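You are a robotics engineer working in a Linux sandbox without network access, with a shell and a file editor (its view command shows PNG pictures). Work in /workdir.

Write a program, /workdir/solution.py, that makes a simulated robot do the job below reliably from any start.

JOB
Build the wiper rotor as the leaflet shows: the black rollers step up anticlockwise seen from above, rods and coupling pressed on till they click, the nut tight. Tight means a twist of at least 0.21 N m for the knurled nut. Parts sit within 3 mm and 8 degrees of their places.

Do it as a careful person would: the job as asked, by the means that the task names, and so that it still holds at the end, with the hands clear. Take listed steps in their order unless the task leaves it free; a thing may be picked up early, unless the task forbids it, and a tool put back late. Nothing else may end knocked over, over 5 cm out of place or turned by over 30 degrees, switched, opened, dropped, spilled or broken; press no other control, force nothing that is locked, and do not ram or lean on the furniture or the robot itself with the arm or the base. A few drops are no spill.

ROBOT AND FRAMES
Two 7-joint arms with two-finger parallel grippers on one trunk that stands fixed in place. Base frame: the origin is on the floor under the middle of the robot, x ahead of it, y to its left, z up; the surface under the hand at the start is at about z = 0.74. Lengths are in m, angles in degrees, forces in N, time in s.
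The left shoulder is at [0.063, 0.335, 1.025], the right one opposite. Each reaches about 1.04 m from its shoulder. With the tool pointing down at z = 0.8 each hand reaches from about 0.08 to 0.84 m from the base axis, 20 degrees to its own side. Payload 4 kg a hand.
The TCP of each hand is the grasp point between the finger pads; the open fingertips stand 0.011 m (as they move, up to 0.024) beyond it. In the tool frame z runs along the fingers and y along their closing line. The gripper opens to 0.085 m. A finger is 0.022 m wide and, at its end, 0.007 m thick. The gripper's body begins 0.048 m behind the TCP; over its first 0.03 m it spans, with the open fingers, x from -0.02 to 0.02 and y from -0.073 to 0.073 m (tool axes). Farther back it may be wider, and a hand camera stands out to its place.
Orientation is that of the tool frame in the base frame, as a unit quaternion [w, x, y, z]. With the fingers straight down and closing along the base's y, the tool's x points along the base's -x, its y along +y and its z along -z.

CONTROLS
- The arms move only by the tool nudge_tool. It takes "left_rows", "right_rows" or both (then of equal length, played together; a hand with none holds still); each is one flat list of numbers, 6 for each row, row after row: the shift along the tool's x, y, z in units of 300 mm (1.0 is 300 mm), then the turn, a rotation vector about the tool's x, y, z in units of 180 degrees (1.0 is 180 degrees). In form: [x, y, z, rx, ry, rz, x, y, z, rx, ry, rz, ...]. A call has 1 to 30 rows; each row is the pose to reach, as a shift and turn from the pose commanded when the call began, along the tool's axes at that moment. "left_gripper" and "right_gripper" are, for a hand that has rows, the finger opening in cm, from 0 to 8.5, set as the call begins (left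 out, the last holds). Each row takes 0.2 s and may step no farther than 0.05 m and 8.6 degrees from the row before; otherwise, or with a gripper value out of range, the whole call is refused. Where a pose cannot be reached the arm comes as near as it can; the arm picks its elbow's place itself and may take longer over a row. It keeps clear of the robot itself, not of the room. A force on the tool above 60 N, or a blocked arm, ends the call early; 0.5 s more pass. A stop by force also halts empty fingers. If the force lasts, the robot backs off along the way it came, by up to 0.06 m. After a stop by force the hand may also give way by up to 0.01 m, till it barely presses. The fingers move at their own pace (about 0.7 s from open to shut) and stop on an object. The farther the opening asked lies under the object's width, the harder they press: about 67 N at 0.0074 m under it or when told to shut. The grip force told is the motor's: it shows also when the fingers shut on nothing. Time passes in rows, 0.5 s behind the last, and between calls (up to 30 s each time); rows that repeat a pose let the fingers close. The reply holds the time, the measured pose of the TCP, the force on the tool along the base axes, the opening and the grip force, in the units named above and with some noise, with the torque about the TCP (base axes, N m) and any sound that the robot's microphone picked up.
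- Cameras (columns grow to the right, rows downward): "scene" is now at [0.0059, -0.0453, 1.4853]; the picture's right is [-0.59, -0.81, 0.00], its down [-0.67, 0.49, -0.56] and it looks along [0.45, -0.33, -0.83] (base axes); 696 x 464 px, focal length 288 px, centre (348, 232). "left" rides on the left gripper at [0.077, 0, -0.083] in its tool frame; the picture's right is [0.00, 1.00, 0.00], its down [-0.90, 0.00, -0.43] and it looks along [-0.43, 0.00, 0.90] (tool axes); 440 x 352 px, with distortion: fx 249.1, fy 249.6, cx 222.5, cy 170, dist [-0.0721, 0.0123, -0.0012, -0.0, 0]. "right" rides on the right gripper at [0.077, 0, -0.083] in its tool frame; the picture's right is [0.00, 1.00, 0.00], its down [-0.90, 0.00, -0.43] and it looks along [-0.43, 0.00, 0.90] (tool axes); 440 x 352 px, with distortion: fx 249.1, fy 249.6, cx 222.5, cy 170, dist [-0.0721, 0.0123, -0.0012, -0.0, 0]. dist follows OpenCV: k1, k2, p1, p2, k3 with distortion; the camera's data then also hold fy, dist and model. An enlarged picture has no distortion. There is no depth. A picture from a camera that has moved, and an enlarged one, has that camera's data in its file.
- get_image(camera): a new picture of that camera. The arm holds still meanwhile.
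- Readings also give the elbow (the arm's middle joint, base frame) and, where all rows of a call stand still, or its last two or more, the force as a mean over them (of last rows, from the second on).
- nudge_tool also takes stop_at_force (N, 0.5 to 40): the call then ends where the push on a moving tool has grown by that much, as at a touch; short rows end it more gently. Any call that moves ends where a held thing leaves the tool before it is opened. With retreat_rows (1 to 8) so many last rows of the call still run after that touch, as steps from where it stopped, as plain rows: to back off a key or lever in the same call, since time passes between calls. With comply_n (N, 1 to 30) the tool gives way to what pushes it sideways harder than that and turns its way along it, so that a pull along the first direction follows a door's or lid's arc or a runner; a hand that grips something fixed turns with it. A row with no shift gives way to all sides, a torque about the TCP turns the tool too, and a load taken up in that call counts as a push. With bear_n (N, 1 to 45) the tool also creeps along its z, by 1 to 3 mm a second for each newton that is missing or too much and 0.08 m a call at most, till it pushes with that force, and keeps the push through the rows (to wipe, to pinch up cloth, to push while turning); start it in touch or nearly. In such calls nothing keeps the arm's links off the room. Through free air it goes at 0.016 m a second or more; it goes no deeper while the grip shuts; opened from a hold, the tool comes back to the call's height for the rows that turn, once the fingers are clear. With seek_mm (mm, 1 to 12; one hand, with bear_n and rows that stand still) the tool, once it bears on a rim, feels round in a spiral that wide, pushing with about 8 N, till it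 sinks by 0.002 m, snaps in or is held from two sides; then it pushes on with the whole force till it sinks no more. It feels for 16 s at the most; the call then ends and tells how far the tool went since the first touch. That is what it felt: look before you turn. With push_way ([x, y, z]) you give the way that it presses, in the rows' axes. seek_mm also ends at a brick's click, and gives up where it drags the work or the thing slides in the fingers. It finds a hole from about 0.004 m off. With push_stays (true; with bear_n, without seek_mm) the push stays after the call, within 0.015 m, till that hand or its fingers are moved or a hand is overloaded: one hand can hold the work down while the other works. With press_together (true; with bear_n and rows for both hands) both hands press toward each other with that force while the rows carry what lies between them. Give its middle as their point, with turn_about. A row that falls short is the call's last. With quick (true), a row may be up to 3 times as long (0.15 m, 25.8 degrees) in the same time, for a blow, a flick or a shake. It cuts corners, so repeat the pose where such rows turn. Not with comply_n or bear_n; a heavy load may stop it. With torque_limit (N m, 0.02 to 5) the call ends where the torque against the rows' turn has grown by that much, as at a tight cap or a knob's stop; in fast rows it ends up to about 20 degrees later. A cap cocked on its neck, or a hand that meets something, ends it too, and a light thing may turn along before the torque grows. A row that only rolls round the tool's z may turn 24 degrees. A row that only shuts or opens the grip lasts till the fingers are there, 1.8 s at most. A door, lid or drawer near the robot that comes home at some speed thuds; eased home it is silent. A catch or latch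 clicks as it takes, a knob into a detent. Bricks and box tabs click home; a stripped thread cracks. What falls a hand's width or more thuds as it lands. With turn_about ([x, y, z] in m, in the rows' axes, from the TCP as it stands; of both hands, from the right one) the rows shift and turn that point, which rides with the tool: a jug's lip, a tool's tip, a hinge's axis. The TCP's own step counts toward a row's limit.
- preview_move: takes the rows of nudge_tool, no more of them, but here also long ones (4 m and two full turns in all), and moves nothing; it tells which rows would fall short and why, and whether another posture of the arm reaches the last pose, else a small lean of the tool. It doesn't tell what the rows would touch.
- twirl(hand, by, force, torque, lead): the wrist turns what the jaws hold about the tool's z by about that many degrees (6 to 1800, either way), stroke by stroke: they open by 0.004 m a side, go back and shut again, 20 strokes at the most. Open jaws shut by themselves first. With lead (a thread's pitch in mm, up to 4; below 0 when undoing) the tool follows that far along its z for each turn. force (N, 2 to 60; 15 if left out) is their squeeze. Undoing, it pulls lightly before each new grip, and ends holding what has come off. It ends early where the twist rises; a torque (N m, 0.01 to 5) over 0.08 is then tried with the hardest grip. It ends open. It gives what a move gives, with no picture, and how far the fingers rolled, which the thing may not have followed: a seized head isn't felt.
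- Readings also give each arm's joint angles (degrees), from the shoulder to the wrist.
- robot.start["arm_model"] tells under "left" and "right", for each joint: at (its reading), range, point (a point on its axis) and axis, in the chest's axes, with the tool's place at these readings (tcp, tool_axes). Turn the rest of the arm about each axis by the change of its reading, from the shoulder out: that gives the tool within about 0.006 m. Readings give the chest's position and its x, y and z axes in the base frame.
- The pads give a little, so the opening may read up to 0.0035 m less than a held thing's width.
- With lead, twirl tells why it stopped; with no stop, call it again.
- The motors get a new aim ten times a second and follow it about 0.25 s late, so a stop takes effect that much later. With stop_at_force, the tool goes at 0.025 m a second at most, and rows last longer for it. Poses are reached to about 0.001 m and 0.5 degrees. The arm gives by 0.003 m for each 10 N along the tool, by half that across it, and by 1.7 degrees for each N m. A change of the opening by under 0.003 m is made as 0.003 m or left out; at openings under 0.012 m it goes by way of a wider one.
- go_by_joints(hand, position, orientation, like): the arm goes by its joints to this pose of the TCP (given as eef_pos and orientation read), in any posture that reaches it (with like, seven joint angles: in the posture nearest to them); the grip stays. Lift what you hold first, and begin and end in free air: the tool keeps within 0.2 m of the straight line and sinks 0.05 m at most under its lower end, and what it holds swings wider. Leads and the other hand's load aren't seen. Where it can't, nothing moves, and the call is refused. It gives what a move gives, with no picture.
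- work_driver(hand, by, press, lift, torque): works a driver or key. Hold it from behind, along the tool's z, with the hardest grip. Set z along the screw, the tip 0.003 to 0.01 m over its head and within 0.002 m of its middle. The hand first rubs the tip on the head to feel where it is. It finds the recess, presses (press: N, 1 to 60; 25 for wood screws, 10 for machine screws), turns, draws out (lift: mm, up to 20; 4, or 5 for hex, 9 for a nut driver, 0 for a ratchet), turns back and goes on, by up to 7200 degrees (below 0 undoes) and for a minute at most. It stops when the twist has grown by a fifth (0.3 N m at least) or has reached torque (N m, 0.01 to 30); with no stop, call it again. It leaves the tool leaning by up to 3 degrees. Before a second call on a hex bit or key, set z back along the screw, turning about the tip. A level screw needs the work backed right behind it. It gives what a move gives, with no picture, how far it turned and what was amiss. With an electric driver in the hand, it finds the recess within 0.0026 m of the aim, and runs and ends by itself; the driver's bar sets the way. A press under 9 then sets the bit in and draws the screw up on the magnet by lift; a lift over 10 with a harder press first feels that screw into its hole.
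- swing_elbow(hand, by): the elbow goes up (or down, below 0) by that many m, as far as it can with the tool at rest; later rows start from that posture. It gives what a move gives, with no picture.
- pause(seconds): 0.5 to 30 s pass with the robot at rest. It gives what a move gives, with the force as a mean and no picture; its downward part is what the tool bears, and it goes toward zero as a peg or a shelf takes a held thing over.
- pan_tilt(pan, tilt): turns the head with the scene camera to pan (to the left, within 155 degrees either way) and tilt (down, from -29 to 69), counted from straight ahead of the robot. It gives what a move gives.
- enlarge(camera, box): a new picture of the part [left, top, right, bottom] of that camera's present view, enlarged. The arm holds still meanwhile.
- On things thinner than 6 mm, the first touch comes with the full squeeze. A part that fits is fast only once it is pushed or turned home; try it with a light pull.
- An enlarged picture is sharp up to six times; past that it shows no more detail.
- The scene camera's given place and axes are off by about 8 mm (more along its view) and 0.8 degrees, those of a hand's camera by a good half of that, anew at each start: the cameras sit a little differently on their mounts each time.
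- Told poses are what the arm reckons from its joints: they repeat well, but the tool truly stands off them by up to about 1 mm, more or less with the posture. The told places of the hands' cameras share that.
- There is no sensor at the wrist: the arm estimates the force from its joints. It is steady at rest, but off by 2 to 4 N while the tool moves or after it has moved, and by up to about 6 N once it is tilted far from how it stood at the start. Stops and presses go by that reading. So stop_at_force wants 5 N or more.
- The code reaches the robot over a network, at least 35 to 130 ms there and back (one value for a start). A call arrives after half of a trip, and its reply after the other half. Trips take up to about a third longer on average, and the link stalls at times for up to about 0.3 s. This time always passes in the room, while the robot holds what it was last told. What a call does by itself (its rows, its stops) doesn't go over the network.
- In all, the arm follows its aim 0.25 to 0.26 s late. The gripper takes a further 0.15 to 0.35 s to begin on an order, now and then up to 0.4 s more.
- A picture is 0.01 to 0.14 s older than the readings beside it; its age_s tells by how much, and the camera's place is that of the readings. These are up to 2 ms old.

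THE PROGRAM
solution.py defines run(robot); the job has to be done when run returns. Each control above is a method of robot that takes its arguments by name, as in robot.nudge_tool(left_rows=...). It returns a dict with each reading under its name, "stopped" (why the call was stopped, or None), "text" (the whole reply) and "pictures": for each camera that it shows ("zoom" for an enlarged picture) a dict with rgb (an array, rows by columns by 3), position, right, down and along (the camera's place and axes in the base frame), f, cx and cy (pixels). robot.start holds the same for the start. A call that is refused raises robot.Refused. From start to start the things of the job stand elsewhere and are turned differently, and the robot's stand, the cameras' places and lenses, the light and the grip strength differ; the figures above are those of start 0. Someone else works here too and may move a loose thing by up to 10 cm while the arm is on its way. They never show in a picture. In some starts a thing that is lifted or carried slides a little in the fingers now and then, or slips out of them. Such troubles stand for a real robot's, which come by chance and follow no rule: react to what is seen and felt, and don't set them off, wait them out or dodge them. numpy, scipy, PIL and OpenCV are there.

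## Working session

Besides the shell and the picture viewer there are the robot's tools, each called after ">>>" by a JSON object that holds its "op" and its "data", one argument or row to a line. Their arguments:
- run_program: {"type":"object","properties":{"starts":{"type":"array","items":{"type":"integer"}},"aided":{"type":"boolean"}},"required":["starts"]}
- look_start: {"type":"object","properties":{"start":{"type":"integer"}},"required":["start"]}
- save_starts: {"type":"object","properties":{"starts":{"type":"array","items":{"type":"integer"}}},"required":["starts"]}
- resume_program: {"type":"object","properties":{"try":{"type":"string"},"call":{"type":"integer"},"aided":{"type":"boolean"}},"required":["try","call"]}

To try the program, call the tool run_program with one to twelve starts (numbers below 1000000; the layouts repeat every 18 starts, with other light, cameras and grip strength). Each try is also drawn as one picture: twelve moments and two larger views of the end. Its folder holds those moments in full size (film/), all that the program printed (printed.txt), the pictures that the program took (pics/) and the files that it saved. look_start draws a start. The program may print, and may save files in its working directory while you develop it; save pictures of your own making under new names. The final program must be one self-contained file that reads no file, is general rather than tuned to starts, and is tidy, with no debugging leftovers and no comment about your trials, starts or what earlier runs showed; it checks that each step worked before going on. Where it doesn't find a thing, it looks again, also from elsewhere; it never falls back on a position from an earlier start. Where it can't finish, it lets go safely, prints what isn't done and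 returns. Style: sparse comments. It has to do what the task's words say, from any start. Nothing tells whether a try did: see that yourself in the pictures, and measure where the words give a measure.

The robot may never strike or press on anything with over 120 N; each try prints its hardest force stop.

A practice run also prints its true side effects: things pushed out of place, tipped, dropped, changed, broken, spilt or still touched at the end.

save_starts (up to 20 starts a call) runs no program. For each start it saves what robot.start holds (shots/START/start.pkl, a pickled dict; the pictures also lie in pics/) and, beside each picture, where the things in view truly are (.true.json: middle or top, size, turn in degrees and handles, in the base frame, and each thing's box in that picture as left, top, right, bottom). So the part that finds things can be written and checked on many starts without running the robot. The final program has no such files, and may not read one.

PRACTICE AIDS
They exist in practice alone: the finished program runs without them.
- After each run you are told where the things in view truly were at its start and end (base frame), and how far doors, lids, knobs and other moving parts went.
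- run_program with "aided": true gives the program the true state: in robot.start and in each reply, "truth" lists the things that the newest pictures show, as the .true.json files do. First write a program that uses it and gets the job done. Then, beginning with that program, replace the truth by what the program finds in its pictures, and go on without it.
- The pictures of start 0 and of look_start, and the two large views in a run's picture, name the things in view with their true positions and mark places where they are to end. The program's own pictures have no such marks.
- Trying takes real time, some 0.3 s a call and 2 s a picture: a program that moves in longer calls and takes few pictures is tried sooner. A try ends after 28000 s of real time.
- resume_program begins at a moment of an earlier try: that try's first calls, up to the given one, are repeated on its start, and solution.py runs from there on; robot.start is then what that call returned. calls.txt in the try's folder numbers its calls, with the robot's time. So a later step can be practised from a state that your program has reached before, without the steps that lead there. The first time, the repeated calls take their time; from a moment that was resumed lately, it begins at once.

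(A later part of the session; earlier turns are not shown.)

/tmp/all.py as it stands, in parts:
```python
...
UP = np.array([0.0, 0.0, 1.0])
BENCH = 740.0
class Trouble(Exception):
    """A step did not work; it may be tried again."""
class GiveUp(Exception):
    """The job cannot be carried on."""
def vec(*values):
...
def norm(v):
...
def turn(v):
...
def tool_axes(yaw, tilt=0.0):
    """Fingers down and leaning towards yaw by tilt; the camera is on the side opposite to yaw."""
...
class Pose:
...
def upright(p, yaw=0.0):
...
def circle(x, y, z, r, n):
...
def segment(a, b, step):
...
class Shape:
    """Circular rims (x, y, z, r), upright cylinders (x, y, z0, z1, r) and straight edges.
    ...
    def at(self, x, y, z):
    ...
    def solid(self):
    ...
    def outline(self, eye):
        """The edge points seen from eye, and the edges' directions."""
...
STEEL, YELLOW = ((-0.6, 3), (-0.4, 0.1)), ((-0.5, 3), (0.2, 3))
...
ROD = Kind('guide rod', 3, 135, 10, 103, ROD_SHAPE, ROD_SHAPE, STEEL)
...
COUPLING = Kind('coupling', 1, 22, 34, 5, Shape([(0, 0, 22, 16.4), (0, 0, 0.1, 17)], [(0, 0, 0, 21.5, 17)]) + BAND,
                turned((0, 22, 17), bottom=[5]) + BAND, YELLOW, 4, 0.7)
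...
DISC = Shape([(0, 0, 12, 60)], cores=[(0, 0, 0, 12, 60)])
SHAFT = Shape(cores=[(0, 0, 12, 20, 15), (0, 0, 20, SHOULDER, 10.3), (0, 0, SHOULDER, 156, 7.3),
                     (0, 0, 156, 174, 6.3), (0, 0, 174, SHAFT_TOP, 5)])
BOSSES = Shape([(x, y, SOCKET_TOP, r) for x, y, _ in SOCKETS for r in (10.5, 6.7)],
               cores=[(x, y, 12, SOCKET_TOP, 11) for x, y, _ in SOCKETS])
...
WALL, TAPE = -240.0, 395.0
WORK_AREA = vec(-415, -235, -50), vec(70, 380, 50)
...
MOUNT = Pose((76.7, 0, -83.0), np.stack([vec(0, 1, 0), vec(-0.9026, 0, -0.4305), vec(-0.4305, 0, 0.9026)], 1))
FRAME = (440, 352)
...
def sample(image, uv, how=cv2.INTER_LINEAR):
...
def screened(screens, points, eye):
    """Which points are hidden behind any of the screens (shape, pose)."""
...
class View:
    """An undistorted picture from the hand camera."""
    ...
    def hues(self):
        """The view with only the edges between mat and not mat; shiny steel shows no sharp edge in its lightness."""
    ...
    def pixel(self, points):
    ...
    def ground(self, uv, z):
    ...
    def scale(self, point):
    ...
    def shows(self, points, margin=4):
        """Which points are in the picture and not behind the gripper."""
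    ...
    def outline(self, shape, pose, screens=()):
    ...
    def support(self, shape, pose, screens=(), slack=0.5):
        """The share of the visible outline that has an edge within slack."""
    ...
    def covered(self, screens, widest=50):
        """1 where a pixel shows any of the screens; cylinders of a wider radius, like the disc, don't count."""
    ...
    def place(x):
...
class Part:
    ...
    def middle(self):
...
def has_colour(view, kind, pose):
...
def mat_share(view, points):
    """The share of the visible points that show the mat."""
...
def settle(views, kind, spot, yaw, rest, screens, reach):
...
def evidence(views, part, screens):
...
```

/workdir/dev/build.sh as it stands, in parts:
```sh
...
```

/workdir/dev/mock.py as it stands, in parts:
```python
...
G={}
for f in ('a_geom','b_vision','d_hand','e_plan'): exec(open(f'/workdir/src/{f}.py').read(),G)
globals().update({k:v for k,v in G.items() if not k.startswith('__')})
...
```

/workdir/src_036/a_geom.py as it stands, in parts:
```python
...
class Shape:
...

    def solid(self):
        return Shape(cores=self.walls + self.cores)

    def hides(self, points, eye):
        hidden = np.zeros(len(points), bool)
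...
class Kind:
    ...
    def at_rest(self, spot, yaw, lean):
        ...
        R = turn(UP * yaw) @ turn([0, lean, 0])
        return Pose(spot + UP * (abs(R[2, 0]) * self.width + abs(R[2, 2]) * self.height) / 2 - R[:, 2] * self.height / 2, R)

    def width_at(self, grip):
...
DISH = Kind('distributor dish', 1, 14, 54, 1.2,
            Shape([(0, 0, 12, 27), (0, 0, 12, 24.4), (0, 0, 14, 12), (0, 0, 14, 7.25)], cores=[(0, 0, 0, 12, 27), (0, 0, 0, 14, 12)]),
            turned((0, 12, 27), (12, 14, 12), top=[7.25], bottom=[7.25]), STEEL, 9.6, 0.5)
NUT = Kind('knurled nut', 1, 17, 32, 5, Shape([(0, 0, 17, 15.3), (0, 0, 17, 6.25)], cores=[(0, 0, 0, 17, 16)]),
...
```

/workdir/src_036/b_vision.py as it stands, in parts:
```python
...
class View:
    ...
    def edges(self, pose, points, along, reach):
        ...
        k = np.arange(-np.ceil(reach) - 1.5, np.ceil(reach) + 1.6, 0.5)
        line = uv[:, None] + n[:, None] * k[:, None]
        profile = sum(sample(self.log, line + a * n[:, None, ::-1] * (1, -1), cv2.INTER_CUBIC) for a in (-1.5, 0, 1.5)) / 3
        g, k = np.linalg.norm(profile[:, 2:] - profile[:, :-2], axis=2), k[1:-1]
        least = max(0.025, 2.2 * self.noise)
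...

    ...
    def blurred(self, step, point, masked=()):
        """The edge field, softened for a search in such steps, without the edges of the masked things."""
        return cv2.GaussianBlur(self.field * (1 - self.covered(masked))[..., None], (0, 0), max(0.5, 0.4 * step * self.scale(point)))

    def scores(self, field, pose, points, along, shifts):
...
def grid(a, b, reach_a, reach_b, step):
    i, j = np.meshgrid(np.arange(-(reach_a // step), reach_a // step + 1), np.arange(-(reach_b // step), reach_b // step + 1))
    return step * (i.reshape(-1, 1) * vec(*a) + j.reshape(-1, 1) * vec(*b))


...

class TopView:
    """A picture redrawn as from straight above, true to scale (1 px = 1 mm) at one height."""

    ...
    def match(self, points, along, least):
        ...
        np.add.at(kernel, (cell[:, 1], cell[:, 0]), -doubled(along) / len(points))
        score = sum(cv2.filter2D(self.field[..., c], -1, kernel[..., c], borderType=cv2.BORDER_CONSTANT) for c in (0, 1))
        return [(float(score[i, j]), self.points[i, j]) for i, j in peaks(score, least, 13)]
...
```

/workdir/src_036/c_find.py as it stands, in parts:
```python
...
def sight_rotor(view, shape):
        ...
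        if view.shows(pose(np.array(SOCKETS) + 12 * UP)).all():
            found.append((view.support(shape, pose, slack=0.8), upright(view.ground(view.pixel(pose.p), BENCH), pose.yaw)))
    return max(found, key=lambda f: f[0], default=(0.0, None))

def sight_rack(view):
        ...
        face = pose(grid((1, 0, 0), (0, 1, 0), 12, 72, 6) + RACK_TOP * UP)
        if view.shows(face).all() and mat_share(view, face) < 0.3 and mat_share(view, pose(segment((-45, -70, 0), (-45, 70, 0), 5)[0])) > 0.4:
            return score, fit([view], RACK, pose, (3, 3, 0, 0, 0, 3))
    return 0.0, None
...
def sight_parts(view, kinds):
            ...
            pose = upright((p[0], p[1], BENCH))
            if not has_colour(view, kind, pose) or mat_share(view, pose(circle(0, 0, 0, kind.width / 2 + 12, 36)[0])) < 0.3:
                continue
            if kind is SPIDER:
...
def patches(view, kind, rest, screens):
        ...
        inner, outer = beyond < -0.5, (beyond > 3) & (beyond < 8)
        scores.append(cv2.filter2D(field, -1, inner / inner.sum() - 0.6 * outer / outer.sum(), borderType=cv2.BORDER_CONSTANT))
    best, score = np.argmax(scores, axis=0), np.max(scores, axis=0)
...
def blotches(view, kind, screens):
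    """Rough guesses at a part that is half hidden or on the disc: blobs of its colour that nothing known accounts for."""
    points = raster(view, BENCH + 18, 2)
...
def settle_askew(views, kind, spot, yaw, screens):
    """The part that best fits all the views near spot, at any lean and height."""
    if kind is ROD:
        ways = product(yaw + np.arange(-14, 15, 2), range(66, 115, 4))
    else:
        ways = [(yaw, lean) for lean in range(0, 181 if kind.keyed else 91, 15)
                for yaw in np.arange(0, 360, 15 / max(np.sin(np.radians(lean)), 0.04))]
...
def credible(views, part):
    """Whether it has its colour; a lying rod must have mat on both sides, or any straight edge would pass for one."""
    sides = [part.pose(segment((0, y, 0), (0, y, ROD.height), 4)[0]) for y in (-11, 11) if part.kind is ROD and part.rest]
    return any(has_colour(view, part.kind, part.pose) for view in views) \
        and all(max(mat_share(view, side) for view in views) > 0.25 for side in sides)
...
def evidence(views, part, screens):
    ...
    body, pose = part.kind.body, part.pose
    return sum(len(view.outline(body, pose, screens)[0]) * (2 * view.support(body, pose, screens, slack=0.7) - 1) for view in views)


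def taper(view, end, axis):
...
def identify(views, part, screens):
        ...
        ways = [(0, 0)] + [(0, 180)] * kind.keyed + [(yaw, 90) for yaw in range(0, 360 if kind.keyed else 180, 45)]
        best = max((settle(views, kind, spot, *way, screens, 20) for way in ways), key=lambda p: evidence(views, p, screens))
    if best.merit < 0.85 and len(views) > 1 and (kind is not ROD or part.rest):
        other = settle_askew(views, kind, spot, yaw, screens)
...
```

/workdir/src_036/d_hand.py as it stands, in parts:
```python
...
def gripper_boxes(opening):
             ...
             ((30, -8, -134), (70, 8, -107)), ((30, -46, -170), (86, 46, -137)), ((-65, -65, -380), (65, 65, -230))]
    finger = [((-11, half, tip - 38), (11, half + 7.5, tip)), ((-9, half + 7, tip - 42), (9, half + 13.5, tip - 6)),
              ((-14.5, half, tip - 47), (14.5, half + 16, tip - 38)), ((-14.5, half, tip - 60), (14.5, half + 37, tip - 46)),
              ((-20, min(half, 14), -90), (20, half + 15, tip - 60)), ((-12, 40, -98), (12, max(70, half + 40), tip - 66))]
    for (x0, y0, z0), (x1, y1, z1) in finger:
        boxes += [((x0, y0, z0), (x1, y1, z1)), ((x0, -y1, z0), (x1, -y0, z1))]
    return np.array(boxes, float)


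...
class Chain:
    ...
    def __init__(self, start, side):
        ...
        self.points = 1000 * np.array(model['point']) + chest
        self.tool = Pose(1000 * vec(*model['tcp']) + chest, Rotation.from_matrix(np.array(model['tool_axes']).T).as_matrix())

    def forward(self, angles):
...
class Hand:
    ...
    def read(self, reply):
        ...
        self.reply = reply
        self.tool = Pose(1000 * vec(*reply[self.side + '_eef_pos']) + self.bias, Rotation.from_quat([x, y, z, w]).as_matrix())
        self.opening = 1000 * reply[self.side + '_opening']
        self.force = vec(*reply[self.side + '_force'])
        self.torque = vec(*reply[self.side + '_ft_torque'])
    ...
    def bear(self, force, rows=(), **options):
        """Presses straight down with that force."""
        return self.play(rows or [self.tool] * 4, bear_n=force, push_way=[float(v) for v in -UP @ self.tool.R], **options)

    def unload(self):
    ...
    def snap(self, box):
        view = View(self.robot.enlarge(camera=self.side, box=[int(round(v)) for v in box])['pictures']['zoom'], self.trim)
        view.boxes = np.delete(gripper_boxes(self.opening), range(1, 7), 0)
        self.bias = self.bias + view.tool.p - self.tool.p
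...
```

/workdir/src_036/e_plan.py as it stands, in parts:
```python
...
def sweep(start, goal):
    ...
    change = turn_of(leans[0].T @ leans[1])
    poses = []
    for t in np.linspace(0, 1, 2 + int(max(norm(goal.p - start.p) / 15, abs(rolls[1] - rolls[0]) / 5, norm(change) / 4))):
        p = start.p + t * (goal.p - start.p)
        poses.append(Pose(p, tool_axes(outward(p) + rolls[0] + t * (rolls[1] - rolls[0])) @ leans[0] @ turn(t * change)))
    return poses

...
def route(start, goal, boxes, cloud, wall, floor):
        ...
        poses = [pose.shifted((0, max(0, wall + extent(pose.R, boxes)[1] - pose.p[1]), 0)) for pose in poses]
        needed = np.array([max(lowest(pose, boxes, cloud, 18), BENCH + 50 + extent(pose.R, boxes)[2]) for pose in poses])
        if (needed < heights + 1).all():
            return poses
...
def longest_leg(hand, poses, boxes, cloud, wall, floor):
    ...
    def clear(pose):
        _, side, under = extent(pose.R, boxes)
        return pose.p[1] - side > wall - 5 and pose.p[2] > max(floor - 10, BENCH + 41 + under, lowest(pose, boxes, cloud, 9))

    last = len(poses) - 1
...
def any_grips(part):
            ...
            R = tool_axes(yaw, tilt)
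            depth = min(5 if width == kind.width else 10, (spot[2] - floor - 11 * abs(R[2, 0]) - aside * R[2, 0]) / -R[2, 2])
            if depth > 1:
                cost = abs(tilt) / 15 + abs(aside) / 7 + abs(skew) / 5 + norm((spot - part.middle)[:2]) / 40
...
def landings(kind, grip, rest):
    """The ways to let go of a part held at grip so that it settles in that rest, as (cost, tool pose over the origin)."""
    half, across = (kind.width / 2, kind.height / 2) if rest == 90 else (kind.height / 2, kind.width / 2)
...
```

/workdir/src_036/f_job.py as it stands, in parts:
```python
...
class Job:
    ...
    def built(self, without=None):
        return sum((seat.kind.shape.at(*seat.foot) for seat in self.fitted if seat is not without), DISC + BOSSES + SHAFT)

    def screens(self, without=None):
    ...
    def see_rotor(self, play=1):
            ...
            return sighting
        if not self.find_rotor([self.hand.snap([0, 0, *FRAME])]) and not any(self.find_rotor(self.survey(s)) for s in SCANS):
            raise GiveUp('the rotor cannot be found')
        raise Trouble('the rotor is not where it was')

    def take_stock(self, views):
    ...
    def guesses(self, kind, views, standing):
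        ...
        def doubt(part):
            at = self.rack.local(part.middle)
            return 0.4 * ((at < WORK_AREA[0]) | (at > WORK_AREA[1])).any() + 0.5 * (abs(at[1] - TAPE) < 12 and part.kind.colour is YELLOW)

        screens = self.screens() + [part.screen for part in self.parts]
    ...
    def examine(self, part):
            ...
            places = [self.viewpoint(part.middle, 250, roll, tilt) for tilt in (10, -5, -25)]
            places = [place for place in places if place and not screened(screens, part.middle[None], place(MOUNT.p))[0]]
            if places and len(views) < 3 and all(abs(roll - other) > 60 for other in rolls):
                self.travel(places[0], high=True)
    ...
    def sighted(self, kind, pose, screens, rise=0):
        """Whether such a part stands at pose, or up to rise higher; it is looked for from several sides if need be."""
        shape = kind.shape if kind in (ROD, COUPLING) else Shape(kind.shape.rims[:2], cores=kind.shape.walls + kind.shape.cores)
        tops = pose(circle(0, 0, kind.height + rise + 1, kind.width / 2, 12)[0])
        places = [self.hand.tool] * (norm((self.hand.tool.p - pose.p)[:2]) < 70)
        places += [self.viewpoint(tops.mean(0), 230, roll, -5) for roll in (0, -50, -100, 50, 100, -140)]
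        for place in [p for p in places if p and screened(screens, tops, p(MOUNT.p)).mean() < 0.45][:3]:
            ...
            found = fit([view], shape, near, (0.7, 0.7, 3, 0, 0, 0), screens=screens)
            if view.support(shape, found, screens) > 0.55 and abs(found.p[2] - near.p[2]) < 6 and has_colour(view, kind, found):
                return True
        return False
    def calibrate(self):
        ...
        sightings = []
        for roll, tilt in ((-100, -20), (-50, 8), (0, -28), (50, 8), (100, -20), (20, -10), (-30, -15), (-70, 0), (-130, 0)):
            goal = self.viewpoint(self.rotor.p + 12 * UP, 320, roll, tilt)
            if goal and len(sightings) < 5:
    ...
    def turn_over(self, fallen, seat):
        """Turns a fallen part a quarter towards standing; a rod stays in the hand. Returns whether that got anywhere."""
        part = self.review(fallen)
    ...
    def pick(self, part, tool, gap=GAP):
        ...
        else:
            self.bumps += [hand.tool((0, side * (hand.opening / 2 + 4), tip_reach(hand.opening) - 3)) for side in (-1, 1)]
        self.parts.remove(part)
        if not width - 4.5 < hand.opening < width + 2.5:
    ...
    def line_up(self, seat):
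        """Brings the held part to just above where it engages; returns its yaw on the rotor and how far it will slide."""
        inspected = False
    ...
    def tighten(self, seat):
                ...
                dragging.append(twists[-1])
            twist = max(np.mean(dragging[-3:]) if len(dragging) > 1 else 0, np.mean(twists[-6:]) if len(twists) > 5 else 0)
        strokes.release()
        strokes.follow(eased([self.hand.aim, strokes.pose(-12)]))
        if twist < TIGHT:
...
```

```bash
cd /workdir && cat > /tmp/tidy.py <<'E'
def rep(f,a,b):
    p='/workdir/src/'+f+'.py';s=open(p).read();assert s.count(a)==1,(f,a,s.count(a));open(p,'w').write(s.replace(a,b))
rep('a_geom','''    def solid(self):
        return Shape(cores=self.walls + self.cores)

''','')
rep('a_geom','''        return Pose(spot + UP * (abs(R[2, 0]) * self.width + abs(R[2, 2]) * self.height) / 2 - R[:, 2] * self.height / 2, R)
''','''        middle = spot + UP * (abs(R[2, 0]) * self.width + abs(R[2, 2]) * self.height) / 2
        return Pose(middle - R[:, 2] * self.height / 2, R)
''')
rep('a_geom','''(0, 0, 14, 7.25)], cores=[(0, 0, 0, 12, 27)''','''(0, 0, 14, 7.25)],
                  cores=[(0, 0, 0, 12, 27)''')
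rep('b_vision','''        line = uv[:, None] + n[:, None] * k[:, None]
        profile = sum(sample(self.log, line + a * n[:, None, ::-1] * (1, -1), cv2.INTER_CUBIC) for a in (-1.5, 0, 1.5)) / 3
''','''        line, sideways = uv[:, None] + n[:, None] * k[:, None], n[:, None, ::-1] * (1, -1)
        profile = sum(sample(self.log, line + a * sideways, cv2.INTER_CUBIC) for a in (-1.5, 0, 1.5)) / 3
''')
rep('b_vision','''        return cv2.GaussianBlur(self.field * (1 - self.covered(masked))[..., None], (0, 0), max(0.5, 0.4 * step * self.scale(point)))
''','''        field = self.field * (1 - self.covered(masked))[..., None]
        return cv2.GaussianBlur(field, (0, 0), max(0.5, 0.4 * step * self.scale(point)))
''')
rep('b_vision','''    i, j = np.meshgrid(np.arange(-(reach_a // step), reach_a // step + 1), np.arange(-(reach_b // step), reach_b // step + 1))
''','''    i, j = np.meshgrid(*[np.arange(-n, n + 1) for n in (reach_a // step, reach_b // step)])
''')
rep('b_vision','''class TopView:''','''def correlate(image, kernel):
    return cv2.filter2D(image, -1, kernel, borderType=cv2.BORDER_CONSTANT)


class TopView:''')
rep('b_vision','''cv2.filter2D(self.field[..., c], -1, kernel[..., c], borderType=cv2.BORDER_CONSTANT)''','correlate(self.field[..., c], kernel[..., c])')
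rep('c_find','''cv2.filter2D(field, -1, inner / inner.sum() - 0.6 * outer / outer.sum(), borderType=cv2.BORDER_CONSTANT)''','correlate(field, inner / inner.sum() - 0.6 * outer / outer.sum())')
rep('c_find','''            found.append((view.support(shape, pose, slack=0.8), upright(view.ground(view.pixel(pose.p), BENCH), pose.yaw)))
''','''            on_bench = upright(view.ground(view.pixel(pose.p), BENCH), pose.yaw)
            found.append((view.support(shape, pose, slack=0.8), on_bench))
''')
rep('c_find','''        if view.shows(face).all() and mat_share(view, face) < 0.3 and mat_share(view, pose(segment((-45, -70, 0), (-45, 70, 0), 5)[0])) > 0.4:
''','''        front = pose(segment((-45, -70, 0), (-45, 70, 0), 5)[0])
        if view.shows(face).all() and mat_share(view, face) < 0.3 and mat_share(view, front) > 0.4:
''')
rep('c_find','''            if not has_colour(view, kind, pose) or mat_share(view, pose(circle(0, 0, 0, kind.width / 2 + 12, 36)[0])) < 0.3:
''','''            around = pose(circle(0, 0, 0, kind.width / 2 + 12, 36)[0])
            if not has_colour(view, kind, pose) or mat_share(view, around) < 0.3:
''')
rep('c_find','''Rough guesses at a part that is half hidden or on the disc: blobs of its colour that nothing known accounts for.''','''Guesses at a part that is half hidden or on the disc: blobs of its colour that nothing known accounts for.''')
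rep('c_find','''    sides = [part.pose(segment((0, y, 0), (0, y, ROD.height), 4)[0]) for y in (-11, 11) if part.kind is ROD and part.rest]
''','''    offsets = (-11, 11) if part.kind is ROD and part.rest else ()
    sides = [part.pose(segment((0, y, 0), (0, y, ROD.height), 4)[0]) for y in offsets]
''')
rep('c_find','''    return sum(len(view.outline(body, pose, screens)[0]) * (2 * view.support(body, pose, screens, slack=0.7) - 1) for view in views)
''','''    return sum(len(view.outline(body, pose, screens)[0]) * (2 * view.support(body, pose, screens, slack=0.7) - 1)
               for view in views)
''')
rep('c_find','''    if kind is ROD:
        best = settle([view.hues() if part.rest else view for view in views], kind, spot, yaw, part.rest, screens, 20 if part.rest else 60)
    else:
''','''    if kind is ROD and part.rest:
        best = settle([view.hues() for view in views], kind, spot, yaw, part.rest, screens, 20)
    elif kind is ROD:
        best = settle(views, kind, spot, yaw, 0, screens, 60)
    else:
''')
rep('c_find','''        best = max((settle(views, kind, spot, *way, screens, 20) for way in ways), key=lambda p: evidence(views, p, screens))
''','''        found = [settle(views, kind, spot, *way, screens, 20) for way in ways]
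        best = max(found, key=lambda p: evidence(views, p, screens))
''')
rep('d_hand','''    finger = [((-11, half, tip - 38), (11, half + 7.5, tip)), ((-9, half + 7, tip - 42), (9, half + 13.5, tip - 6)),
              ((-14.5, half, tip - 47), (14.5, half + 16, tip - 38)), ((-14.5, half, tip - 60), (14.5, half + 37, tip - 46)),
              ((-20, min(half, 14), -90), (20, half + 15, tip - 60)), ((-12, 40, -98), (12, max(70, half + 40), tip - 66))]
''','''    finger = [((-11, half, tip - 38), (11, half + 7.5, tip)),
              ((-9, half + 7, tip - 42), (9, half + 13.5, tip - 6)),
              ((-14.5, half, tip - 47), (14.5, half + 16, tip - 38)),
              ((-14.5, half, tip - 60), (14.5, half + 37, tip - 46)),
              ((-20, min(half, 14), -90), (20, half + 15, tip - 60)),
              ((-12, 40, -98), (12, max(70, half + 40), tip - 66))]
''')
rep('d_hand','''        self.tool = Pose(1000 * vec(*model['tcp']) + chest, Rotation.from_matrix(np.array(model['tool_axes']).T).as_matrix())
''','''        tool = Rotation.from_matrix(np.array(model['tool_axes']).T)
        self.tool = Pose(1000 * vec(*model['tcp']) + chest, tool.as_matrix())
''')
rep('d_hand','''        self.tool = Pose(1000 * vec(*reply[self.side + '_eef_pos']) + self.bias, Rotation.from_quat([x, y, z, w]).as_matrix())
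''','''        self.tool = Pose(1000 * vec(*reply[self.side + '_eef_pos']) + self.bias,
                         Rotation.from_quat([x, y, z, w]).as_matrix())
''')
rep('d_hand','''        return self.play(rows or [self.tool] * 4, bear_n=force, push_way=[float(v) for v in -UP @ self.tool.R], **options)
''','''        down = [float(v) for v in -UP @ self.tool.R]
        return self.play(rows or [self.tool] * 4, bear_n=force, push_way=down, **options)
''')
rep('d_hand','''        view = View(self.robot.enlarge(camera=self.side, box=[int(round(v)) for v in box])['pictures']['zoom'], self.trim)
''','''        reply = self.robot.enlarge(camera=self.side, box=[int(round(v)) for v in box])
        view = View(reply['pictures']['zoom'], self.trim)
''')
rep('e_plan','''    poses = []
    for t in np.linspace(0, 1, 2 + int(max(norm(goal.p - start.p) / 15, abs(rolls[1] - rolls[0]) / 5, norm(change) / 4))):
        p = start.p + t * (goal.p - start.p)
        poses.append(Pose(p, tool_axes(outward(p) + rolls[0] + t * (rolls[1] - rolls[0])) @ leans[0] @ turn(t * change)))
''','''    count = 2 + int(max(norm(goal.p - start.p) / 15, abs(rolls[1] - rolls[0]) / 5, norm(change) / 4))
    poses = []
    for t in np.linspace(0, 1, count):
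        p, roll = start.p + t * (goal.p - start.p), rolls[0] + t * (rolls[1] - rolls[0])
        poses.append(Pose(p, tool_axes(outward(p) + roll) @ leans[0] @ turn(t * change)))
''')
rep('e_plan','''        needed = np.array([max(lowest(pose, boxes, cloud, 18), BENCH + 50 + extent(pose.R, boxes)[2]) for pose in poses])
''','''        needed = vec(*[max(lowest(pose, boxes, cloud, 18), BENCH + 50 + extent(pose.R, boxes)[2]) for pose in poses])
''')
rep('e_plan','''        return pose.p[1] - side > wall - 5 and pose.p[2] > max(floor - 10, BENCH + 41 + under, lowest(pose, boxes, cloud, 9))
''','''        return pose.p[1] - side > wall - 5 \\
            and pose.p[2] > max(floor - 10, BENCH + 41 + under, lowest(pose, boxes, cloud, 9))
''')
rep('e_plan','''            depth = min(5 if width == kind.width else 10, (spot[2] - floor - 11 * abs(R[2, 0]) - aside * R[2, 0]) / -R[2, 2])
''','''            room = spot[2] - floor - 11 * abs(R[2, 0]) - aside * R[2, 0]
            depth = min(5 if width == kind.width else 10, room / -R[2, 2])
''')
rep('e_plan','''The ways to let go of a part held at grip so that it settles in that rest, as (cost, tool pose over the origin).''','''Ways to let go of a part held at grip so that it settles in that rest: (cost, tool pose over the origin).''')
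rep('f_job','''        return sum((seat.kind.shape.at(*seat.foot) for seat in self.fitted if seat is not without), DISC + BOSSES + SHAFT)
''','''        shapes = [seat.kind.shape.at(*seat.foot) for seat in self.fitted if seat is not without]
        return sum(shapes, DISC + BOSSES + SHAFT)
''')
rep('f_job','''        if not self.find_rotor([self.hand.snap([0, 0, *FRAME])]) and not any(self.find_rotor(self.survey(s)) for s in SCANS):
            raise GiveUp('the rotor cannot be found')
        raise Trouble('the rotor is not where it was')
''','''        if self.find_rotor([self.hand.snap([0, 0, *FRAME])]) or any(self.find_rotor(self.survey(s)) for s in SCANS):
            raise Trouble('the rotor is not where it was')
        raise GiveUp('the rotor cannot be found')
''')
rep('f_job','''            return 0.4 * ((at < WORK_AREA[0]) | (at > WORK_AREA[1])).any() + 0.5 * (abs(at[1] - TAPE) < 12 and part.kind.colour is YELLOW)
''','''            outside = ((at < WORK_AREA[0]) | (at > WORK_AREA[1])).any()
            return 0.4 * outside + 0.5 * (abs(at[1] - TAPE) < 12 and kind.colour is YELLOW)
''')
rep('f_job','''            places = [place for place in places if place and not screened(screens, part.middle[None], place(MOUNT.p))[0]]
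''','''            places = [p for p in places if p and not screened(screens, part.middle[None], p(MOUNT.p))[0]]
''')
rep('f_job','''        shape = kind.shape if kind in (ROD, COUPLING) else Shape(kind.shape.rims[:2], cores=kind.shape.walls + kind.shape.cores)
''','''        shape = kind.shape
        if kind not in (ROD, COUPLING):
            shape = Shape(shape.rims[:2], cores=shape.walls + shape.cores)
''')
rep('f_job','''            if view.support(shape, found, screens) > 0.55 and abs(found.p[2] - near.p[2]) < 6 and has_colour(view, kind, found):
''','''            level = abs(found.p[2] - near.p[2]) < 6
            if level and view.support(shape, found, screens) > 0.55 and has_colour(view, kind, found):
''')
rep('f_job','''(100, -20), (20, -10), (-30, -15), (-70, 0), (-130, 0)):''','''(100, -20),
                           (20, -10), (-30, -15), (-70, 0), (-130, 0)):''')
rep('f_job','''Turns a fallen part a quarter towards standing; a rod stays in the hand. Returns whether that got anywhere.''','''Turns a fallen part a quarter towards standing (a rod stays in the hand); returns whether it could.''')
rep('f_job','''            self.bumps += [hand.tool((0, side * (hand.opening / 2 + 4), tip_reach(hand.opening) - 3)) for side in (-1, 1)]
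''','''            half = hand.opening / 2 + 4
            self.bumps += [hand.tool((0, y, tip_reach(hand.opening) - 3)) for y in (-half, half)]
''')
rep('f_job','''Brings the held part to just above where it engages; returns its yaw on the rotor and how far it will slide.''','''Brings the held part to just above where it engages; returns its yaw there and how far it will slide.''')
rep('f_job','''            twist = max(np.mean(dragging[-3:]) if len(dragging) > 1 else 0, np.mean(twists[-6:]) if len(twists) > 5 else 0)
''','''            twist = max(np.mean(dragging[-3:]) if len(dragging) > 1 else 0,
                        np.mean(twists[-6:]) if len(twists) > 5 else 0)
''')
E
python /tmp/tidy.py && awk 'length>120 {print FILENAME":"FNR": "$0}' src/*.py; dev/build.sh dev/debug.py dev/full.py; cat dev/mm.sh; time dev/mm.sh '4 drop13' 0
```

```text
#!/bin/bash
# mm.sh "start [faults]" ... : runs the mock two at a time
export OMP_NUM_THREADS=1 OPENBLAS_NUM_THREADS=1; cd /workdir
printf '%s\n' "$@" | xargs -P2 -I{} bash -c 'python dev/mock.py {} 2>&1 | cut -c1-170 | uniq -c | tail -${N:-12}'
      1 MOCK touch top spider [ 406. -404.  890.] t 474
      1 The nut took a twist of about 0.39 N m.
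      1 The rotor is built.
      1 MOCK end 0 on 19 / 19 t 832 jumps 87 calls 459 pics 155 real 125
      1 MOCK slip white roller [666. -67. 753.]
      1 white roller in layer 3 of rod A: the move was cut short
      1 The nut took a twist of about 0.27 N m.
      1 The rotor is built.
      1 MOCK end 4 on 19 / 19 t 927 jumps 109 calls 502 pics 182 real 195
real	3m15.634s
user	5m14.379s
sys	0m1.629s
```

```bash
cd /workdir; rm -rf src_037; cp -r src src_037
```

```text
(no output)
```

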